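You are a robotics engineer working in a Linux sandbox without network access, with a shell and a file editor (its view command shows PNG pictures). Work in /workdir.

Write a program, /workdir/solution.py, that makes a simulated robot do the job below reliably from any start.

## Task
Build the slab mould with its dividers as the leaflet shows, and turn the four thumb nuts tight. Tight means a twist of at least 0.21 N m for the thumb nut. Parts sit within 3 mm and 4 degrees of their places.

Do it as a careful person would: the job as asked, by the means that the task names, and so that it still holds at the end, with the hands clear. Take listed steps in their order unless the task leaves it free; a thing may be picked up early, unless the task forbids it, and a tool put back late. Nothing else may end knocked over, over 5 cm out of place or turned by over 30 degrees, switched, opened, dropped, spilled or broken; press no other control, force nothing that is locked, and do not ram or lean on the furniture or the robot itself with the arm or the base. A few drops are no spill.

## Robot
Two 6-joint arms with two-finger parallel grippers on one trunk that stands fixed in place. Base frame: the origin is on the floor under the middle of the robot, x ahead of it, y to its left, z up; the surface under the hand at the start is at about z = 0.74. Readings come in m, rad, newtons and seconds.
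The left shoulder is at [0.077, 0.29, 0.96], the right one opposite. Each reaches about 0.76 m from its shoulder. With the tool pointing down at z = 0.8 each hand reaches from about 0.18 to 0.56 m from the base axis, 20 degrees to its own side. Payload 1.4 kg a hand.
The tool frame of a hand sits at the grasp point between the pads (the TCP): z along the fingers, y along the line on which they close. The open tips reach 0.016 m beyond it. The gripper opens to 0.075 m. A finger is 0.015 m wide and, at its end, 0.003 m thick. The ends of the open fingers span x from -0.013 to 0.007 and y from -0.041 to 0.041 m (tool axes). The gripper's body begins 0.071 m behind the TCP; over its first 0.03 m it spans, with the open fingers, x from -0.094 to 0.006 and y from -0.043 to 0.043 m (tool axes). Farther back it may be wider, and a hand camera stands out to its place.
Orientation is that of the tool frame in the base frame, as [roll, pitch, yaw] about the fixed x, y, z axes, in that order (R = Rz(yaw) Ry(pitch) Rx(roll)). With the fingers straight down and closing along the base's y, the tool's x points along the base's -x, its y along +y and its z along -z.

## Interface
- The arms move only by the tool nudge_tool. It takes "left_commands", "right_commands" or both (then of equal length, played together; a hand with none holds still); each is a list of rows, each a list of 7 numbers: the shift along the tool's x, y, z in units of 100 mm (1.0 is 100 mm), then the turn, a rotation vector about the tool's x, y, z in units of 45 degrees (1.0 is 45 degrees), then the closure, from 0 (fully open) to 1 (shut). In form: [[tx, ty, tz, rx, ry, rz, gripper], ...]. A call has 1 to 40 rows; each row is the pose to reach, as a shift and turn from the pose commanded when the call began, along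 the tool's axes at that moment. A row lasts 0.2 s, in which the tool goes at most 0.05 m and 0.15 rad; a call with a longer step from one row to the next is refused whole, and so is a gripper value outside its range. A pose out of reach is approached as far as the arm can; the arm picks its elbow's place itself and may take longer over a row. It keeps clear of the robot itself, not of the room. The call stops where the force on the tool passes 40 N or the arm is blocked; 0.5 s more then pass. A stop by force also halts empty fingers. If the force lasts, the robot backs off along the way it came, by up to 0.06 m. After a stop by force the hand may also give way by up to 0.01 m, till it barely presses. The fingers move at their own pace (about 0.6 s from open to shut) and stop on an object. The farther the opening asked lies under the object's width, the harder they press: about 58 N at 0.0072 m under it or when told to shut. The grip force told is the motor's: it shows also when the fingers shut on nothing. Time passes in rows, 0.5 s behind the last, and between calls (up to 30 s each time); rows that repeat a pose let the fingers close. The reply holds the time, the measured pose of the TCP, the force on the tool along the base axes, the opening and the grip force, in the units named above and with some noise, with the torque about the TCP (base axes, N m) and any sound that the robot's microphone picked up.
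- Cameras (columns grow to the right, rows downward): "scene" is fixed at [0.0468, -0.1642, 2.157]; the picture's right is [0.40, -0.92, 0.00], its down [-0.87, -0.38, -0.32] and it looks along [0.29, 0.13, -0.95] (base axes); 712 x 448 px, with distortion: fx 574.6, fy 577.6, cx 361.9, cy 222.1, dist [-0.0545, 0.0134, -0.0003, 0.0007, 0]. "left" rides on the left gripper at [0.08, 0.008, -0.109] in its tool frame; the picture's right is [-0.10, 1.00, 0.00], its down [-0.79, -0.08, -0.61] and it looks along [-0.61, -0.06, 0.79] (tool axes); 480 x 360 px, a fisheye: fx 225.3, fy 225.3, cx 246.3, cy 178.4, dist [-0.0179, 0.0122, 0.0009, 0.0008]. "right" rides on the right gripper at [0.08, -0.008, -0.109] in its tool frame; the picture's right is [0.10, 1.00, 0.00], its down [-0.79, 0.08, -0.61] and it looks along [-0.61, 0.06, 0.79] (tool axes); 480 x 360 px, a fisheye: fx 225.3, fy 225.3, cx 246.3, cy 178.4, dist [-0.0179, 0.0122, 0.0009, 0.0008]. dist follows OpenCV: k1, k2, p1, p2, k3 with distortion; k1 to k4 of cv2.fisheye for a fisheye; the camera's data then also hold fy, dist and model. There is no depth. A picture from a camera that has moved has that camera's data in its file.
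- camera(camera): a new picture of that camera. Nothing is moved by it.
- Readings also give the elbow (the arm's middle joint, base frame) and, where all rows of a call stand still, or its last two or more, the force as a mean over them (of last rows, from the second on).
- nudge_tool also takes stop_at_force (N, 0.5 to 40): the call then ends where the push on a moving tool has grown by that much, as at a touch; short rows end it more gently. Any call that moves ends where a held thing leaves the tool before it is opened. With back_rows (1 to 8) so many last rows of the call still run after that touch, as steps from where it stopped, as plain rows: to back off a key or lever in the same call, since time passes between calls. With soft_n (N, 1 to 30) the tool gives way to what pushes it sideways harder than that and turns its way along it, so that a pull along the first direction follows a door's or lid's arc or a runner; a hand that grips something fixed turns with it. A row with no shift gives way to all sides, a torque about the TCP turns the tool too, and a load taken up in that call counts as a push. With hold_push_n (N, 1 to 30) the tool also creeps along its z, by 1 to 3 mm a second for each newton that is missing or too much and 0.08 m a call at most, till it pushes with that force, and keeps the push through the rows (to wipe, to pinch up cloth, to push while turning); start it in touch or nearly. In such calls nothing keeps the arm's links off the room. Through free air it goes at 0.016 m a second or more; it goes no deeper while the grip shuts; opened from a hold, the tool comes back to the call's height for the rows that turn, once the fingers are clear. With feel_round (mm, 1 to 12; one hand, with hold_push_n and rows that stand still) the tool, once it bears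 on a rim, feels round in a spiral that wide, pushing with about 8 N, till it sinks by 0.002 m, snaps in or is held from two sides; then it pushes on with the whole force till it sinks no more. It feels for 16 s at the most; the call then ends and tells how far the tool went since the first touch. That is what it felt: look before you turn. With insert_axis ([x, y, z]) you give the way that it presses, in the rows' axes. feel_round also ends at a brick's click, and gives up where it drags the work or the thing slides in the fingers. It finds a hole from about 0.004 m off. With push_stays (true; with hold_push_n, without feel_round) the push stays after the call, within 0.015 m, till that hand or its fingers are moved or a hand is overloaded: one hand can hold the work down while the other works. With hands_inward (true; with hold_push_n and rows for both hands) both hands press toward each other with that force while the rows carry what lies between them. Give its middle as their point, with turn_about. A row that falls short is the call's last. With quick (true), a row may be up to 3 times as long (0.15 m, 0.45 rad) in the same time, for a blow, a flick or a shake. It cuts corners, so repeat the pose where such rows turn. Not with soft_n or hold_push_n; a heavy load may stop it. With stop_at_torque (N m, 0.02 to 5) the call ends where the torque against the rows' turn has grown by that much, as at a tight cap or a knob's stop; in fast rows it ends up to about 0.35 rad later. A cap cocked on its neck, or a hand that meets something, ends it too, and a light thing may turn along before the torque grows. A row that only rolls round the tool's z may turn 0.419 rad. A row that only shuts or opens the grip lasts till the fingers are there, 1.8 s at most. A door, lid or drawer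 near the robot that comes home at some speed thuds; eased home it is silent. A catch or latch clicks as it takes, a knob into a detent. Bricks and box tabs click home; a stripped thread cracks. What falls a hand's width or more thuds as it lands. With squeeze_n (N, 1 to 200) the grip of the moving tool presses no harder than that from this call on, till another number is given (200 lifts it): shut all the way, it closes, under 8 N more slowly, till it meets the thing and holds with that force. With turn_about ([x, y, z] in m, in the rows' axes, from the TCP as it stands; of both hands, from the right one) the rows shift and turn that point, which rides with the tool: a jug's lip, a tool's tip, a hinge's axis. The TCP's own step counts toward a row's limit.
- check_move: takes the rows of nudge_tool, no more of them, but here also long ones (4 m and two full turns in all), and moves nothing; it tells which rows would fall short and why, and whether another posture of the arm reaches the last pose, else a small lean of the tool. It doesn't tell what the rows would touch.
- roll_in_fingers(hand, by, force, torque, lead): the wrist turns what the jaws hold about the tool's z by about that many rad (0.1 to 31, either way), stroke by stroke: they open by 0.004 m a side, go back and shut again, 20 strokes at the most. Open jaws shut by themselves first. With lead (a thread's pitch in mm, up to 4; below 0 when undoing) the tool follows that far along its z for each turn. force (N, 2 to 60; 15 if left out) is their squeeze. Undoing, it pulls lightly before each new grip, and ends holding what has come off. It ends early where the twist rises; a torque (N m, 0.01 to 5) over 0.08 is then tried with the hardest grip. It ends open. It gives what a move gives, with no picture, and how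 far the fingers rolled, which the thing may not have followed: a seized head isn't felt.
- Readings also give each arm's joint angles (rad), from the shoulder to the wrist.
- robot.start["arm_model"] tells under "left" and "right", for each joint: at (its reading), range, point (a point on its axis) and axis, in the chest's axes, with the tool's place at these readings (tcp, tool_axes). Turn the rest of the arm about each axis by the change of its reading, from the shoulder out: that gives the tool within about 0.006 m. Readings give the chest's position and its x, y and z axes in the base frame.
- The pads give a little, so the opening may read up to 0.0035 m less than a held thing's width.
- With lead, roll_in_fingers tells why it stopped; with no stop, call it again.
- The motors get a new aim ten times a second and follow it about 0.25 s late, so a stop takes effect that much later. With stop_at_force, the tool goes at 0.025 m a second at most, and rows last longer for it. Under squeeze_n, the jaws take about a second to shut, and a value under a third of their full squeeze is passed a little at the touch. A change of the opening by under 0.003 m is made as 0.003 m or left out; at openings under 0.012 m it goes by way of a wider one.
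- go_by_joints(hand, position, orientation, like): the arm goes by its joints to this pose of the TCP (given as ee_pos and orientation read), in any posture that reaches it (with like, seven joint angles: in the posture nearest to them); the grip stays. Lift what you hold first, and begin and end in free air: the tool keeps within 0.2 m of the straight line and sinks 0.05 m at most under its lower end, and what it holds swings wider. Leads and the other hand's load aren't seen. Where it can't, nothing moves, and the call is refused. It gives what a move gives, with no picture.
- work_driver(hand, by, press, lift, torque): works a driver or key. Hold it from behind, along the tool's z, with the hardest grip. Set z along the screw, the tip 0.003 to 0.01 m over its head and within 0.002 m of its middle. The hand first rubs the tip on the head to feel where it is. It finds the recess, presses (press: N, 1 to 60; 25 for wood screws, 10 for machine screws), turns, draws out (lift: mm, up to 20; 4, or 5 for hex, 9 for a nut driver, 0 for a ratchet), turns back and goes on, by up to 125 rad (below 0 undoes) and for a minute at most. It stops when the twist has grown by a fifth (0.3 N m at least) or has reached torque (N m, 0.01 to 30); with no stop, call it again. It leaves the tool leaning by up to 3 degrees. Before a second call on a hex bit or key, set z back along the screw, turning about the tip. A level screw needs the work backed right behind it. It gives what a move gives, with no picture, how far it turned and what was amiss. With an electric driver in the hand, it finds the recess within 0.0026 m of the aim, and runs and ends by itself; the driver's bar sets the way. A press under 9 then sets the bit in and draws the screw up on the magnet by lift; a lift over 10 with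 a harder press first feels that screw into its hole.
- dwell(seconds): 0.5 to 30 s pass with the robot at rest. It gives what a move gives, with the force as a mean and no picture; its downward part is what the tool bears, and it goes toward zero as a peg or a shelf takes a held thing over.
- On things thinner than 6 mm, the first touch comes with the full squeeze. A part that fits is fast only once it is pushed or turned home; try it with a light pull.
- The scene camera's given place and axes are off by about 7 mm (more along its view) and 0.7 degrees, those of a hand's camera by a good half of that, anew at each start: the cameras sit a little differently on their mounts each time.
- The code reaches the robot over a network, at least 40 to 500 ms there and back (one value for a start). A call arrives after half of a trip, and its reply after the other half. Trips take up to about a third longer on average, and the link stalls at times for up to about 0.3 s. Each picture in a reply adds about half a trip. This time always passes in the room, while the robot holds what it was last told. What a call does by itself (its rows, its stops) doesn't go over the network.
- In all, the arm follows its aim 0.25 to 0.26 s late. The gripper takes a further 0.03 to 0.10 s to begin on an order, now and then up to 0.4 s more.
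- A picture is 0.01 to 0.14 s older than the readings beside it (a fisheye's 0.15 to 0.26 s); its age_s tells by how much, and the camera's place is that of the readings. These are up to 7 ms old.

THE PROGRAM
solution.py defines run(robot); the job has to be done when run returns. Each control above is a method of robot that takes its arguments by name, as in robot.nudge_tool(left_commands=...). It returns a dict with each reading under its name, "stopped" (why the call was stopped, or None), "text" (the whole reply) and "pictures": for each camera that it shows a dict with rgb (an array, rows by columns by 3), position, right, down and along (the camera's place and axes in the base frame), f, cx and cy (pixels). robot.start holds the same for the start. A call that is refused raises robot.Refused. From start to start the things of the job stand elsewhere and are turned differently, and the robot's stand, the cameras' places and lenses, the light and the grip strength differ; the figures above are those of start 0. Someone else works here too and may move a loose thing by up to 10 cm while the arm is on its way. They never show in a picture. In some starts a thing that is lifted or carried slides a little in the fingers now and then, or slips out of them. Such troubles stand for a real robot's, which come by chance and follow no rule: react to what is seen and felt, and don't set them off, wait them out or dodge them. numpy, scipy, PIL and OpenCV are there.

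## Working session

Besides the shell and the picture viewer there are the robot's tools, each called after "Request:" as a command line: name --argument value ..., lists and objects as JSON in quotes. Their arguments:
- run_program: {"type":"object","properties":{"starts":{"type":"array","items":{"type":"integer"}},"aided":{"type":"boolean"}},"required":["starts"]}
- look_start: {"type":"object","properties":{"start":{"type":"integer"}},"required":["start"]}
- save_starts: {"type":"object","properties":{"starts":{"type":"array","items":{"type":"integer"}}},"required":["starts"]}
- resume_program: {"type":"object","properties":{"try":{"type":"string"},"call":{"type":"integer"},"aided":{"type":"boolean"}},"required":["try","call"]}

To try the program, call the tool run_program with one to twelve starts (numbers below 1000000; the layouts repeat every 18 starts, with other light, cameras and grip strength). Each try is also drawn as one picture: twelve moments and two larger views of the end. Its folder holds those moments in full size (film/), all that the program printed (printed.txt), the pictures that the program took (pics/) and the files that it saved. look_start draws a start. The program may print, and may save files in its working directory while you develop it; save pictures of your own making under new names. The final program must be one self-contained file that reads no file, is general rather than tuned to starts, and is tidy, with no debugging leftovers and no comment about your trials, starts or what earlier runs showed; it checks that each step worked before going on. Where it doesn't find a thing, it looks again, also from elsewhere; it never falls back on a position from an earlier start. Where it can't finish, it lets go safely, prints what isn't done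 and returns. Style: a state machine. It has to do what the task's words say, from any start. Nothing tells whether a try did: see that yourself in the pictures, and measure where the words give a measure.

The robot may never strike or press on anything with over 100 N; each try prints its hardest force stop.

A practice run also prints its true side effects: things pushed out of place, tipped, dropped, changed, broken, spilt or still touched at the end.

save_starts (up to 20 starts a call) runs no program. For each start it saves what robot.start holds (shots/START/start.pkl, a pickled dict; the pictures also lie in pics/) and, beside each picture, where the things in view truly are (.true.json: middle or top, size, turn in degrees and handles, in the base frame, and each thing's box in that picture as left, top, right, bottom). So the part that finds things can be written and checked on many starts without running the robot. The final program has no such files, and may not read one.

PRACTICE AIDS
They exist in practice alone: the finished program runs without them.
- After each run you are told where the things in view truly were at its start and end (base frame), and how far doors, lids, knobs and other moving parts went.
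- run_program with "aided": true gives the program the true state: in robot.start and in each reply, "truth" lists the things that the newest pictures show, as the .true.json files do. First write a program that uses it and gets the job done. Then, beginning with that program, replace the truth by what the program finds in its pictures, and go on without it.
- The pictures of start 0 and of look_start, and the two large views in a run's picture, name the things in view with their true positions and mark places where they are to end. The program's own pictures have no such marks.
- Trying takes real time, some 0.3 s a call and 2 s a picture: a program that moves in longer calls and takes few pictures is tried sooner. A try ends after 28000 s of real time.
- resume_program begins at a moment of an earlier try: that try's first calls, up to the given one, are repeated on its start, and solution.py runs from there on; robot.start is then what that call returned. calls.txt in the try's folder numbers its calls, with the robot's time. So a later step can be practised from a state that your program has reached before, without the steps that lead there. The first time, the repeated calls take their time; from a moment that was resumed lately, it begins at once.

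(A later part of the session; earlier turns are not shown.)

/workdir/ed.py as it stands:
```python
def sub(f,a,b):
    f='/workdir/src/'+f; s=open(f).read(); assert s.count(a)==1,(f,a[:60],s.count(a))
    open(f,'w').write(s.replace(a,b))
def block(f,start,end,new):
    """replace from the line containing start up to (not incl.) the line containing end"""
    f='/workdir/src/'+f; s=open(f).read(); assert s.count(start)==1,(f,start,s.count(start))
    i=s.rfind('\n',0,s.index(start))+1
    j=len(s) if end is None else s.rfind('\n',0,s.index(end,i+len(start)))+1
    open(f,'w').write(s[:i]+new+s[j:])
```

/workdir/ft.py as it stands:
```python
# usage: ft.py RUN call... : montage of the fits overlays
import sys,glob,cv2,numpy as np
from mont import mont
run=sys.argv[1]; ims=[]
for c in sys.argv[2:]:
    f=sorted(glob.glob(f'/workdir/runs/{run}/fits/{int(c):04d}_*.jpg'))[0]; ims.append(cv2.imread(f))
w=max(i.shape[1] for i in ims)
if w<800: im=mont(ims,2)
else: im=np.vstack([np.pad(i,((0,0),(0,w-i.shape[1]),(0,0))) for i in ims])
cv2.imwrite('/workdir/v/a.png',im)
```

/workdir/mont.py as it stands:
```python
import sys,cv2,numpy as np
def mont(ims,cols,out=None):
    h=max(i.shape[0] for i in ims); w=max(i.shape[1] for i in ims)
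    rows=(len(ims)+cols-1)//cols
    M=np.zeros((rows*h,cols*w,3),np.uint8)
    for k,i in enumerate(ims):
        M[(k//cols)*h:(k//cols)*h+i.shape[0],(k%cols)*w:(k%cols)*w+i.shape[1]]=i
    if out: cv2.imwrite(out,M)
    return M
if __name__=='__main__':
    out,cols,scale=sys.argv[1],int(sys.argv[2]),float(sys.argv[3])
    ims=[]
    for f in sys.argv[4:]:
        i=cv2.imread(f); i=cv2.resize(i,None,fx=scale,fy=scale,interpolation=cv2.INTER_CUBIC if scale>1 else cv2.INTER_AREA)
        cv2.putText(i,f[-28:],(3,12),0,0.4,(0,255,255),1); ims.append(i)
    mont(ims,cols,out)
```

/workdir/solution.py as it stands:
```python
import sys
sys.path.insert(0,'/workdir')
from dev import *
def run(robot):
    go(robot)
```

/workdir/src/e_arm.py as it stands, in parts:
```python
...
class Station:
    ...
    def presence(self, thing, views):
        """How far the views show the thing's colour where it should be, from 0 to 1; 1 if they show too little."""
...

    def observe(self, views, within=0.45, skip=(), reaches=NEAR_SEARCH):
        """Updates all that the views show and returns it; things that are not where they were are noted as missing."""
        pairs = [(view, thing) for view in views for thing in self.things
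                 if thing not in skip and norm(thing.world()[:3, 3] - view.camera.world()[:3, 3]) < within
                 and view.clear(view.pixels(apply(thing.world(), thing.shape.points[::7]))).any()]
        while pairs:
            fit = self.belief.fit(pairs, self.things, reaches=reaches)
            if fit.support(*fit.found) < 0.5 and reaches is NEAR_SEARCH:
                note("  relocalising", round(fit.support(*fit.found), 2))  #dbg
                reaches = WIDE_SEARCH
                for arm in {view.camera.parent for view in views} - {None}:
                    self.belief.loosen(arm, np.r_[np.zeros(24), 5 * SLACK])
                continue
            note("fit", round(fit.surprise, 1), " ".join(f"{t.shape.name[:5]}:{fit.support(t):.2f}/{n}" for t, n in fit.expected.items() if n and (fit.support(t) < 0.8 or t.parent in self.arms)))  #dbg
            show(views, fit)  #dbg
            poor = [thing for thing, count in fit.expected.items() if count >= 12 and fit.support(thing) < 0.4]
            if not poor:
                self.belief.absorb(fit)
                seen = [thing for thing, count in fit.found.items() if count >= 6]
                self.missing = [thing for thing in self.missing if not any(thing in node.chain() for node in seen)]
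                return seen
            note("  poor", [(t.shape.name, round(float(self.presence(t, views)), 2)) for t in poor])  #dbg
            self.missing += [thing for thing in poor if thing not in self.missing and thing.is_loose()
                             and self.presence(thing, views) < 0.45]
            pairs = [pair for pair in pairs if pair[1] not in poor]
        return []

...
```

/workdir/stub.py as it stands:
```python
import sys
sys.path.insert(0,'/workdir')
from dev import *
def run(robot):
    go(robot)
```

```bash
cd /workdir; cp -r src src_bak_0340; python3 - <<'E'
from ed import *
sub('e_arm.py','''            poor = [thing for thing, count in fit.expected.items() if count >= 12 and fit.support(thing) < 0.4]
''','''            poor = [thing for thing, count in fit.expected.items() if count >= 12 and not self.confirmed(thing, fit, views)]
''')
sub('e_arm.py','''    def observe(self, views,''','''    def confirmed(self, thing, fit, views):
        """Whether enough of the thing's outline was found; a black nut loses much of its own in its shadow."""
        support = fit.support(thing)
        return support >= 0.4 or (support >= 0.25 and thing.shape is NUT and self.presence(thing, views) > 0.9)

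    def observe(self, views,''')
E
cp stub.py solution.py; python3 -c "import dev"
```

```text
(no output)
```

Request:
run_program --starts '[133,134,135,137]' --aided true

```text
start 133: the program ran to its end; ended at 1399 s after 830 calls; force stops 0; side effects: none; picture: runs/026_start133/film.png
truly, at the start (base frame, m): slab mould base middle [0.49, 0.047, 0.784], turned -92.0 degrees; grooved end wall middle [0.554, 0.303, 0.762], turned -90.0 degrees; side wall middle [0.442, -0.238, 0.768], turned -100.0 degrees; long divider middle [0.531, -0.253, 0.768], turned -100.0 degrees; clamp bar middle [0.63, 0.072, 0.746], turned -84.0 degrees; grooved end wall middle [0.631, 0.311, 0.762], turned -77.0 degrees; side wall middle [0.487, -0.245, 0.768], turned -100.0 degrees; long divider middle [0.575, -0.26, 0.768], turned -100.0 degrees; clamp bar middle [0.678, 0.05, 0.746], turned -90.0 degrees; short divider middle [0.449, 0.35, 0.768], turned -21.0 degrees; short divider middle [0.434, 0.313, 0.768], turned -21.0 degrees; short divider middle [0.42, 0.276, 0.768], turned -21.0 degrees; short divider middle [0.405, 0.239, 0.768], turned -21.0 degrees; thumb nut middle [0.336, 0.031, 0.748], turned -72.0 degrees; thumb nut middle [0.335, -0.14, 0.748], turned -81.0 degrees; thumb nut middle [0.339, -0.04, 0.748], turned 105.0 degrees
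truly, at the end (base frame, m): slab mould base middle [0.407, 0.021, 0.784], turned -90.0 degrees; grooved end wall middle [0.408, 0.131, 0.778], turned 0.0 degrees; side wall middle [0.333, 0.022, 0.778], turned -90.0 degrees; long divider middle [0.383, 0.022, 0.778], turned -90.0 degrees; clamp bar middle [0.482, 0.022, 0.807], turned -90.0 degrees; grooved end wall middle [0.406, -0.089, 0.778], turned 180.0 degrees; side wall middle [0.481, 0.02, 0.778], turned -90.0 degrees; long divider middle [0.431, 0.022, 0.778], turned -90.0 degrees; clamp bar middle [0.334, 0.022, 0.807], turned -90.0 degrees; short divider middle [0.408, 0.082, 0.778], turned 0.0 degrees; short divider middle [0.407, 0.042, 0.778], turned 0.0 degrees; short divider middle [0.407, 0.002, 0.778], turned 0.0 degrees; short divider middle [0.407, -0.039, 0.778], turned 0.0 degrees; thumb nut middle [0.482, 0.133, 0.821], turned -164.0 degrees; thumb nut middle [0.334, 0.134, 0.821], turned -170.0 degrees; thumb nut middle [0.333, -0.09, 0.821], turned 37.0 degrees
The mould is built and its four thumb nuts are tight.

start 134: the program ran to its end; ended at 2078 s after 969 calls; force stops 0; side effects: none; picture: runs/026_start134/film.png
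truly, at the start (base frame, m): slab mould base middle [0.551, -0.114, 0.784], turned -87.0 degrees; grooved end wall middle [0.582, 0.127, 0.762], turned -64.0 degrees; side wall middle [0.452, -0.392, 0.768], turned -95.0 degrees; long divider middle [0.542, -0.4, 0.768], turned -95.0 degrees; clamp bar middle [0.686, -0.119, 0.746], turned -93.0 degrees; grooved end wall middle [0.792, 0.201, 0.762], turned 17.0 degrees; side wall middle [0.497, -0.396, 0.768], turned -95.0 degrees; long divider middle [0.587, -0.404, 0.768], turned -95.0 degrees; clamp bar middle [0.728, -0.1, 0.746], turned -90.0 degrees; short divider middle [0.432, 0.206, 0.768], turned 2.0 degrees; short divider middle [0.433, 0.166, 0.768], turned 2.0 degrees; short divider middle [0.434, 0.126, 0.768], turned 2.0 degrees; short divider middle [0.435, 0.086, 0.768], turned 2.0 degrees; thumb nut middle [0.413, -0.247, 0.748], turned -173.0 degrees; thumb nut middle [0.392, -0.074, 0.748], turned -67.0 degrees; thumb nut middle [0.382, -0.33, 0.748], turned -67.0 degrees
truly, at the end (base frame, m): slab mould base middle [0.446, -0.086, 0.784], turned -88.0 degrees; grooved end wall middle [0.441, 0.024, 0.778], turned 2.0 degrees; side wall middle [0.371, -0.089, 0.778], turned 92.0 degrees; long divider middle [0.422, -0.088, 0.778], turned 92.0 degrees; clamp bar middle [0.52, -0.082, 0.807], turned -88.0 degrees; grooved end wall middle [0.45, -0.196, 0.778], turned -178.0 degrees; side wall middle [0.52, -0.083, 0.778], turned 92.0 degrees; long divider middle [0.47, -0.086, 0.778], turned 92.0 degrees; clamp bar middle [0.373, -0.087, 0.807], turned -88.0 degrees; short divider middle [0.443, -0.026, 0.778], turned 2.0 degrees; short divider middle [0.445, -0.067, 0.778], turned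 2.0 degrees; short divider middle [0.447, -0.107, 0.778], turned 2.0 degrees; short divider middle [0.448, -0.146, 0.778], turned 2.0 degrees; thumb nut middle [0.516, 0.029, 0.821], turned 118.0 degrees; thumb nut middle [0.524, -0.195, 0.821], turned 169.0 degrees; thumb nut middle [0.368, 0.024, 0.821], turned 6.0 degrees
The mould is built and its four thumb nuts are tight.

start 135: the program ran to its end; ended at 1475 s after 857 calls; force stops 0; side effects: none; picture: runs/026_start135/film.png
truly, at the start (base frame, m): slab mould base middle [0.498, -0.059, 0.784], turned -96.0 degrees; grooved end wall middle [0.55, 0.196, 0.762], turned -87.0 degrees; side wall middle [0.48, -0.311, 0.768], turned -115.0 degrees; long divider middle [0.562, -0.348, 0.768], turned -115.0 degrees; clamp bar middle [0.63, -0.05, 0.746], turned -90.0 degrees; grooved end wall middle [0.62, 0.204, 0.762], turned -87.0 degrees; side wall middle [0.521, -0.33, 0.768], turned -115.0 degrees; long divider middle [0.603, -0.367, 0.768], turned -115.0 degrees; clamp bar middle [0.678, -0.05, 0.746], turned -90.0 degrees; short divider middle [0.45, 0.247, 0.768], turned -20.0 degrees; short divider middle [0.436, 0.209, 0.768], turned -20.0 degrees; short divider middle [0.423, 0.171, 0.768], turned -20.0 degrees; short divider middle [0.409, 0.134, 0.768], turned -20.0 degrees; thumb nut middle [0.351, 0.007, 0.748], turned 46.0 degrees; thumb nut middle [0.324, -0.1, 0.748], turned -87.0 degrees; thumb nut middle [0.341, -0.055, 0.748], turned -93.0 degrees
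truly, at the end (base frame, m): slab mould base middle [0.386, -0.052, 0.784], turned -89.0 degrees; grooved end wall middle [0.384, 0.058, 0.778], turned 1.0 degrees; side wall middle [0.312, -0.055, 0.778], turned -88.0 degrees; long divider middle [0.363, -0.052, 0.778], turned -89.0 degrees; clamp bar middle [0.46, -0.05, 0.807], turned -89.0 degrees; grooved end wall middle [0.389, -0.162, 0.778], turned -179.0 degrees; side wall middle [0.461, -0.051, 0.778], turned -89.0 degrees; long divider middle [0.411, -0.051, 0.778], turned 91.0 degrees; clamp bar middle [0.312, -0.053, 0.807], turned -88.0 degrees; short divider middle [0.385, 0.009, 0.778], turned 1.0 degrees; short divider middle [0.387, -0.031, 0.778], turned 1.0 degrees; short divider middle [0.388, -0.072, 0.778], turned 1.0 degrees; short divider middle [0.389, -0.112, 0.778], turned 1.0 degrees; thumb nut middle [0.457, 0.062, 0.821], turned 16.0 degrees; thumb nut middle [0.463, -0.162, 0.821], turned -158.0 degrees; thumb nut middle [0.315, -0.166, 0.821], turned -120.0 degrees
The mould is built and its four thumb nuts are tight.

start 137: the program ran to its end; ended at 1504 s after 829 calls; force stops 0; side effects: none; picture: runs/026_start137/film.png
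truly, at the start (base frame, m): slab mould base middle [0.417, 0.088, 0.784], turned -92.0 degrees; grooved end wall middle [0.525, 0.35, 0.762], turned 69.0 degrees; side wall middle [0.32, -0.197, 0.768], turned -91.0 degrees; long divider middle [0.41, -0.2, 0.768], turned -91.0 degrees; clamp bar middle [0.556, 0.089, 0.746], turned -92.0 degrees; grooved end wall middle [0.601, 0.352, 0.762], turned 94.0 degrees; side wall middle [0.365, -0.198, 0.768], turned -91.0 degrees; long divider middle [0.455, -0.201, 0.768], turned -91.0 degrees; clamp bar middle [0.605, 0.11, 0.746], turned -92.0 degrees; short divider middle [0.375, 0.404, 0.768], turned -3.0 degrees; short divider middle [0.373, 0.364, 0.768], turned -3.0 degrees; short divider middle [0.37, 0.324, 0.768], turned -3.0 degrees; short divider middle [0.368, 0.284, 0.768], turned -3.0 degrees; thumb nut middle [0.27, 0.205, 0.748], turned -141.0 degrees; thumb nut middle [0.278, -0.096, 0.748], turned 39.0 degrees; thumb nut middle [0.268, 0.372, 0.748], turned 179.0 degrees
truly, at the end (base frame, m): slab mould base middle [0.387, 0.062, 0.784], turned -90.0 degrees; grooved end wall middle [0.387, 0.172, 0.778], turned 0.0 degrees; side wall middle [0.314, 0.062, 0.778], turned -90.0 degrees; long divider middle [0.364, 0.062, 0.778], turned -90.0 degrees; clamp bar middle [0.314, 0.061, 0.807], turned 90.0 degrees; grooved end wall middle [0.388, -0.048, 0.778], turned -180.0 degrees; side wall middle [0.462, 0.062, 0.778], turned -90.0 degrees; long divider middle [0.412, 0.063, 0.778], turned -90.0 degrees; clamp bar middle [0.461, 0.061, 0.807], turned -90.0 degrees; short divider middle [0.388, 0.122, 0.778], turned 0.0 degrees; short divider middle [0.388, 0.082, 0.778], turned 1.0 degrees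; short divider middle [0.388, 0.042, 0.778], turned 2.0 degrees; short divider middle [0.389, 0.002, 0.778], turned 1.0 degrees; thumb nut middle [0.462, -0.05, 0.821], turned -153.0 degrees; thumb nut middle [0.461, 0.174, 0.821], turned 110.0 degrees; thumb nut middle [0.313, 0.173, 0.821], turned -32.0 degrees
pick: the thumb nut is not where it was
pick: the thumb nut is not where it was
pick: the thumb nut is not where it was
The mould is built and its four thumb nuts are tight.
```

```bash
cd /workdir; for s in 133 134 135 137; do echo == $s; grep -n -E "TROUBLE|poor|relocal|== (fetch|put_down|pass_on|find|shed)" runs/026_start$s/log.txt | cut -c1-150 | head -40; done
```

```text
== 133
124:[17]   poor [('short divider', 1.0)]
129:[21]   poor [('short divider', 1.0)]
132:[21] == put_down t 46.6
150:[38] == put_down t 68.7
257:[157]   poor [('side wall', 1.0)]
374:[289]   poor [('side wall', 1.0)]
377:[291]   poor [('side wall', 1.0)]
401:[320]   poor [('thumb nut', 1.0)]
431:[349]   poor [('short divider', 0.74), ('short divider', 0.61)]
442:[358]   poor [('side wall', 1.0)]
470:[388] == fetch t 521.8
476:[397] == find t 538.7
479:[399]   poor [('base', 1.0), ('short divider', 1.0)]
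483:[402]   poor [('short divider', 1.0), ('short divider', 1.0)]
503:[406]   poor [('base', 1.0), ('side wall', 1.0), ('long divider', 1.0), ('long divider', 1.0), ('short divider', 1.0), ('end wall', 1.0)]
506:[408]   poor [('base', 1.0), ('side wall', 1.0), ('long divider', 1.0), ('long divider', 1.0), ('short divider', 1.0), ('short divider', 1.0), ('e
511:[412]   poor [('base', 1.0), ('side wall', 1.0), ('long divider', 1.0), ('short divider', 1.0)]
517:[416]   poor [('base', 1.0)]
532:[431] == fetch t 592.1
534:[434]   poor [('base', 1.0), ('clamp bar', 1.0)]
537:[436]   poor [('base', 1.0)]
542:[441] == find t 614.7
544:[443]   relocalising 0.49
546:[443]   poor [('base', 1.0), ('long divider', 1.0), ('long divider', 1.0), ('end wall', 1.0)]
550:[446]   poor [('side wall', 1.0)]
575:[450]   poor [('clamp bar', 0.82)]
577:[450]   poor [('base', 1.0)]
583:[457]   relocalising 0.45
585:[457]   poor [('long divider', 1.0), ('long divider', 1.0), ('end wall', 1.0)]
607:[477]   poor [('long divider', 1.0)]
628:[499]   poor [('short divider', 0.97)]
631:[501]   poor [('thumb nut', 0.94)]
667:[566]   poor [('long divider', 1.0)]
673:[572]   poor [('long divider', 1.0)]
774:[738]   poor [('long divider', 1.0)]
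777:[740]   poor [('long divider', 1.0)]
783:[745]   poor [('end wall', 1.0)]
801:[762]   poor [('side wall', 1.0)]
804:[764]   poor [('long divider', 0.29)]
== 134
128:[21] == put_down t 54.8
130:[23]   poor [('clamp bar', 0.85)]
142:[31]   poor [('end wall', 1.0), ('clamp bar', 0.9)]
145:[33]   poor [('clamp bar', 0.65)]
151:[37] == put_down t 82.3
153:[39]   poor [('base', 1.0)]
159:[45]   poor [('base', 1.0)]
167:[47]   poor [('thumb nut', 0.0)]
170:[49]   poor [('thumb nut', 0.0)]
175:[53]   poor [('thumb nut', 0.0)]
178:[53] == put_down t 113.4
180:[55]   poor [('long divider', 1.0), ('thumb nut', 0.0)]
185:[61]   poor [('long divider', 1.0), ('thumb nut', 0.0)]
188:[61] == find t 127.0
193:[66]   poor [('long divider', 1.0)]
221:[72]   poor [('clamp bar', 0.61)]
227:[76] == put_down t 157.7
241:[93]   poor [('short divider', 1.0)]
258:[114]   poor [('rack', 0.63)]
267:[116]   poor [('rack', 1.0), ('short divider', 0.99)]
270:[118]   poor [('rack', 1.0), ('short divider', 1.0)]
272:[118]   poor [('short divider', 1.0)]
277:[122]   poor [('rack', 1.0)]
299:[143]   poor [('clamp bar', 1.0)]
306:[151]   poor [('clamp bar', 1.0)]
309:[151] == put_down t 284.0
343:[190]   poor [('rack', 0.66)]
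346:[192]   poor [('rack', 0.56)]
351:[196]   poor [('rack', 0.63)]
397:[247]   poor [('base', 0.96)]
467:[321]   poor [('base', 1.0)]
470:[323]   poor [('base', 1.0)]
475:[327]   poor [('base', 1.0)]
503:[357]   poor [('base', 1.0)]
533:[389]   poor [('base', 1.0), ('end wall', 0.57)]
536:[391]   poor [('base', 1.0), ('clamp bar', 1.0)]
541:[395]   poor [('base', 1.0), ('end wall', 0.6)]
547:[399]   poor [('base', 0.41)]
552:[403]   poor [('base', 0.49)]
562:[413]   poor [('base', 0.48)]
== 135
129:[22] == put_down t 47.2
147:[39] == put_down t 71.0
149:[41]   poor [('long divider', 0.5)]
166:[55] == put_down t 93.0
179:[73]   poor [('long divider', 1.0)]
224:[116] == put_down t 182.8
259:[156]   poor [('clamp bar', 1.0)]
320:[224]   poor [('long divider', 0.95)]
383:[296]   poor [('base', 1.0)]
386:[298]   poor [('base', 1.0)]
391:[302]   poor [('side wall', 1.0)]
418:[330]   poor [('base', 1.0), ('side wall', 1.0)]
421:[332]   poor [('base', 1.0)]
426:[336]   poor [('base', 1.0)]
453:[363]   poor [('base', 1.0)]
483:[394]   poor [('side wall', 1.0)]
486:[396]   poor [('side wall', 1.0), ('short divider', 1.0), ('short divider', 1.0)]
513:[424] == fetch t 577.4
519:[433] == find t 596.5
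522:[435]   poor [('side wall', 1.0)]
526:[438]   poor [('long divider', 1.0), ('end wall', 1.0)]
528:[438]   poor [('long divider', 1.0), ('short divider', 1.0)]
548:[442]   poor [('base', 1.0), ('long divider', 1.0)]
551:[444]   poor [('base', 1.0), ('long divider', 1.0), ('long divider', 1.0), ('end wall', 1.0)]
557:[449]   poor [('base', 1.0)]
576:[468] == fetch t 660.4
582:[477] == find t 676.7
585:[479]   poor [('side wall', 1.0)]
589:[482]   poor [('side wall', 1.0)]
614:[486]   poor [('base', 1.0)]
617:[488]   poor [('base', 1.0)]
622:[492]   poor [('long divider', 1.0)]
663:[533]   poor [('base', 1.0), ('clamp bar', 1.0)]
666:[535]   poor [('base', 1.0), ('clamp bar', 1.0)]
668:[535]   poor [('short divider', 1.0)]
711:[608]   poor [('short divider', 1.0)]
726:[622]   poor [('side wall', 1.0)]
729:[624]   poor [('side wall', 1.0)]
771:[693]   poor [('clamp bar', 0.33)]
776:[695]   poor [('base', 1.0), ('clamp bar', 0.34)]
== 137
128:[22] == put_down t 52.2
141:[37]   poor [('rack', 1.0)]
144:[39]   poor [('rack', 1.0)]
151:[48]   poor [('rack', 0.41)]
162:[50]   poor [('rack', 1.0)]
165:[52]   poor [('rack', 1.0)]
170:[56]   poor [('rack', 1.0)]
179:[64]   poor [('side wall', 1.0)]
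188:[75]   poor [('rack', 1.0), ('short divider', 0.99)]
338:[238]   poor [('side wall', 1.0)]
369:[272]   poor [('side wall', 0.96)]
451:[364]   poor [('short divider', 0.67)]
459:[366]   poor [('short divider', 0.95)]
462:[368]   poor [('base', 1.0), ('long divider', 1.0), ('short divider', 0.92)]
467:[372]   poor [('base', 1.0)]
476:[379]   poor [('rack', 1.0)]
488:[390] == fetch t 536.3
491:[394]   poor [('base', 1.0)]
495:[397] == find t 550.7
498:[399]   poor [('base', 1.0), ('clamp bar', 0.82)]
525:[405]   poor [('base', 1.0), ('long divider', 1.0), ('long divider', 1.0), ('short divider', 1.0), ('short divider', 1.0), ('short divider', 1.0),
528:[407]   poor [('base', 1.0), ('long divider', 1.0), ('long divider', 1.0), ('short divider', 1.0), ('short divider', 1.0), ('end wall', 1.0)]
533:[411]   poor [('base', 1.0), ('clamp bar', 1.0)]
539:[415]   poor [('rack', 1.0), ('short divider', 0.86)]
544:[418]   poor [('rack', 1.0), ('short divider', 0.91), ('clamp bar', 0.66)]
552:[427]   poor [('rack', 1.0), ('clamp bar', 0.91)]
560:[429]   poor [('base', 1.0)]
563:[431]   poor [('base', 1.0)]
569:[436]   poor [('base', 1.0)]
574:[438]   poor [('short divider', 0.8), ('clamp bar', 1.0)]
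579:[440]   poor [('clamp bar', 1.0)]
591:[451]   poor [('short divider', 1.0)]
594:[453]   poor [('short divider', 1.0)]
633:[522]   poor [('short divider', 0.38)]
638:[525]   poor [('short divider', 0.45)]
646:[534]   poor [('short divider', 0.28)]
652:[538]   poor [('side wall', 1.0)]
655:[540]   poor [('side wall', 1.0), ('short divider', 0.94)]
687:[601] TROUBLE pick the thumb nut is not where it was 
690:[605] == find t 1004.1
```

View /workdir/runs/026_start137/film.png

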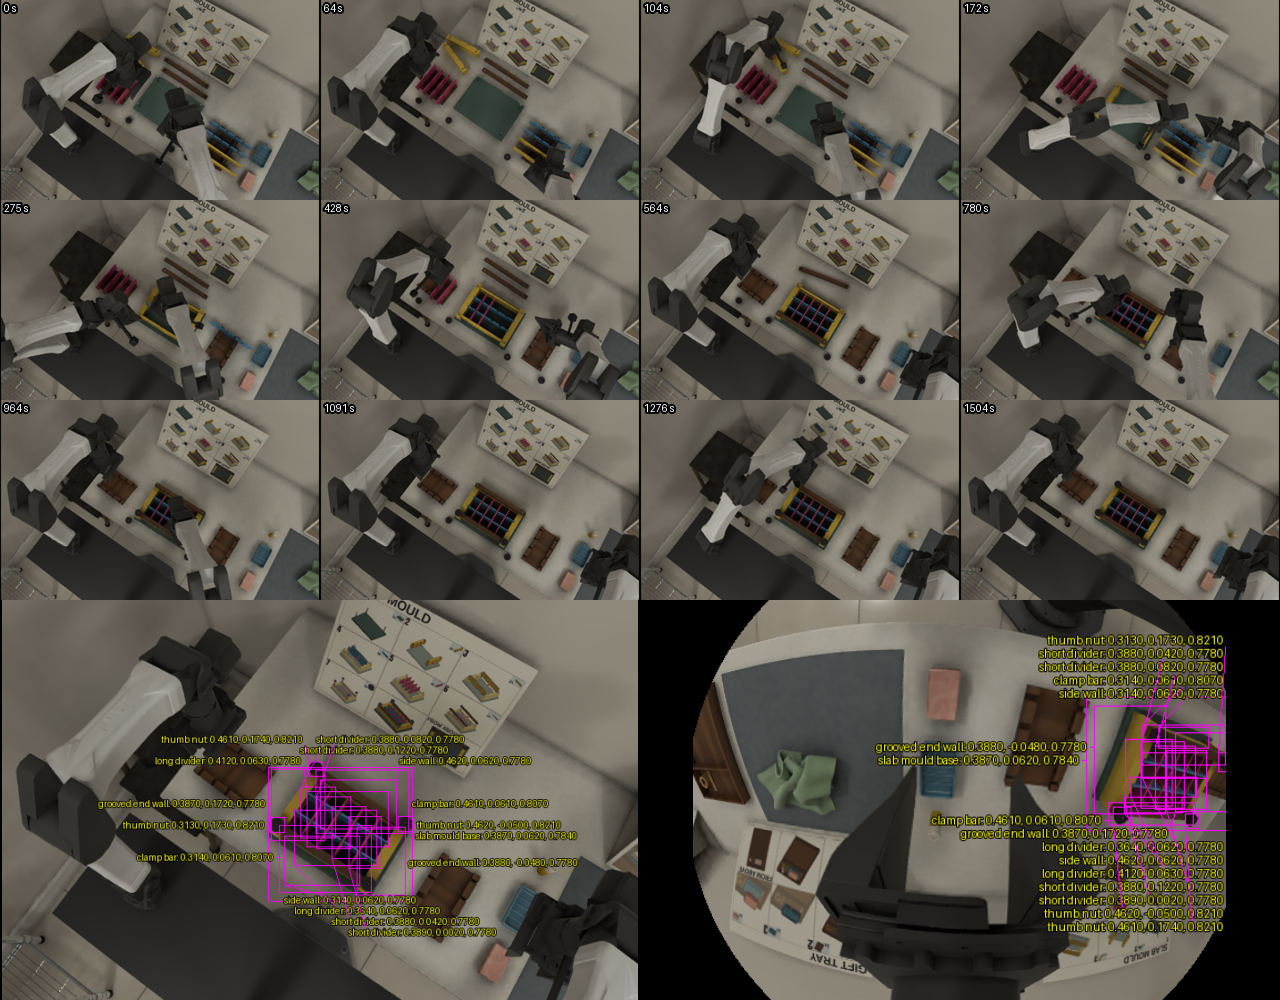

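```bash
cd /workdir; sed -n 672,790p runs/026_start137/log.txt | grep -v "locate\|candidate\|stroke\|tighten" | cut -c1-170; for s in 133 134 135 137; do grep -c TROUBLE runs/026_start$s/log.txt; done
```

```text
[598] == choose t 983.0
[598] == plan t 983.0
[598] == pick t 983.0
[598] grasp thumb nut [ 0.277 -0.096  0.74 ] left cost 1.4 along 1 tilt 10 lean 0 to [0.459 0.175 0.813] True
[601] fit 1.9 side :0.67/12 long :0.58/9 short:0.00/4 end w:0.76/58 thumb:0.77/31 thumb:0.00/3
[601] fit 0.7 side :0.67/12 long :0.58/9 short:0.00/4 end w:0.76/58 thumb:0.77/31 thumb:0.42/7
[601] TROUBLE pick the thumb nut is not where it was 
[601] == recover t 994.6
[605] == choose t 1004.1
[605] == find t 1004.1
[605] viewpoint left 2.32 [-0.8   0.32  1.47  0.88 -0.22  0.67]
[607] fit 1.3 side :0.00/8 side :0.50/8 short:0.70/90 short:0.37/67 end w:0.51/84 clamp:0.71/76
[607]   poor [('short divider', 0.83)]
[607] fit 1.3 side :0.00/8 side :0.50/8 short:0.71/90 end w:0.52/84 clamp:0.71/76
[608] viewpoint right 2.46 [ 0.86  0.11  1.83  1.05 -0.31 -0.34]
[610] fit 1.7 long :0.00/1 thumb:0.17/6
[612] == choose t 1020.1
[612] == plan t 1020.1
[612] == pick t 1020.1
[612] grasp thumb nut [ 0.277 -0.096  0.74 ] left cost 1.4 along 1 tilt 10 lean 0 to [0.459 0.175 0.813] True
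[614] fit 1.0 side :0.75/12 long :0.33/7 short:0.00/6 end w:0.75/55
[614] fit 0.3 side :0.75/12 long :0.33/7 short:0.00/6 end w:0.75/55
[614] TROUBLE pick the thumb nut is not where it was 
[614] == recover t 1028.3
[618] == choose t 1038.2
[618] == find t 1038.2
[618] viewpoint left 2.19 [-1.08  0.76  0.94  1.12 -0.02  0.84]
[620] fit 1.1 side :0.75/11 long :0.58/7 clamp:0.67/8 clamp:0.68/38 thumb:0.79/29
[621] viewpoint right 2.47 [ 0.5   0.3   1.61  1.1   0.12 -0.84]
[623] fit 2.1 base:0.61/136 thumb:0.17/9 thumb:0.48/27
[625] == choose t 1056.2
[625] == plan t 1056.2
[625] == pick t 1056.2
[625] grasp thumb nut [ 0.278 -0.096  0.74 ] left cost 1.5 along 1 tilt 10 lean 0 to [0.459 0.175 0.813] True
[627] fit 0.9 long :0.58/9 short:0.00/6 end w:0.75/55
[627] fit 0.3 long :0.58/9 short:0.00/6 end w:0.75/55
[627] TROUBLE pick the thumb nut is not where it was 
[627] == recover t 1066.0
[631] == choose t 1075.8
[631] == find t 1075.8
[631] viewpoint left 2.29 [-0.91  0.7   0.82  1.63 -0.39  0.61]
[633] fit 1.5 long :0.77/64 short:0.75/93 short:0.46/76 thumb:0.79/34
[634] viewpoint right 2.37 [ 0.39  0.65  1.24  1.42  0.36 -0.04]
[636] fit 2.6 short:0.60/15 short:0.69/13 thumb:0.28/32
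[638] == choose t 1091.2
[638] == plan t 1091.2
[638] == pick t 1091.2
[638] grasp thumb nut [ 0.278 -0.096  0.74 ] left cost 1.5 along 1 tilt 10 lean 0 to [0.459 0.175 0.813] True
[640] fit 1.2 side :0.42/19 long :0.25/3 short:0.20/25 short:0.00/13 clamp:0.67/63 thumb:0.42/24
[640]   poor [('short divider', 1.0), ('short divider', 1.0)]
[640] fit 1.1 side :0.44/18 long :0.17/2 clamp:0.65/63 thumb:0.38/24
0
0
0
3
```

```bash
cd /workdir; python3 ft.py 026_start137 601 614 627 640; sed -n 790,800p runs/026_start137/log.txt | cut -c1-150
```

```text
[640] fit 1.1 side :0.44/18 long :0.17/2 clamp:0.65/63 thumb:0.38/24
[642] fit 2.6 side :0.41/17 short:0.00/23 short:0.00/8 clamp:0.55/55 thumb:0.19/21
[642]   poor [('short divider', 1.0), ('thumb nut', 0.88)]
[642] fit 2.7 side :0.41/17 short:0.00/8 clamp:0.55/55
[643]     miss [ 0.3  0.  -0.7] [0.4 0.1 0.7] [-11. -11.  26. -12.  -6.  11.]
[644] gripped [26.7]
[646] fit 1.3 base:0.00/23 rack:0.80/142 side :0.61/18 short:0.16/19 short:0.00/8 clamp:0.72/67 thumb:0.41/34 thumb:0.67/9
[646]   poor [('base', 1.0), ('short divider', 1.0)]
[646] fit 1.3 rack:0.80/142 side :0.61/18 short:0.00/8 clamp:0.72/67 thumb:0.38/34 thumb:0.67/9
[646] == carry t 1109.1
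[646] == fit t 1109.1
```

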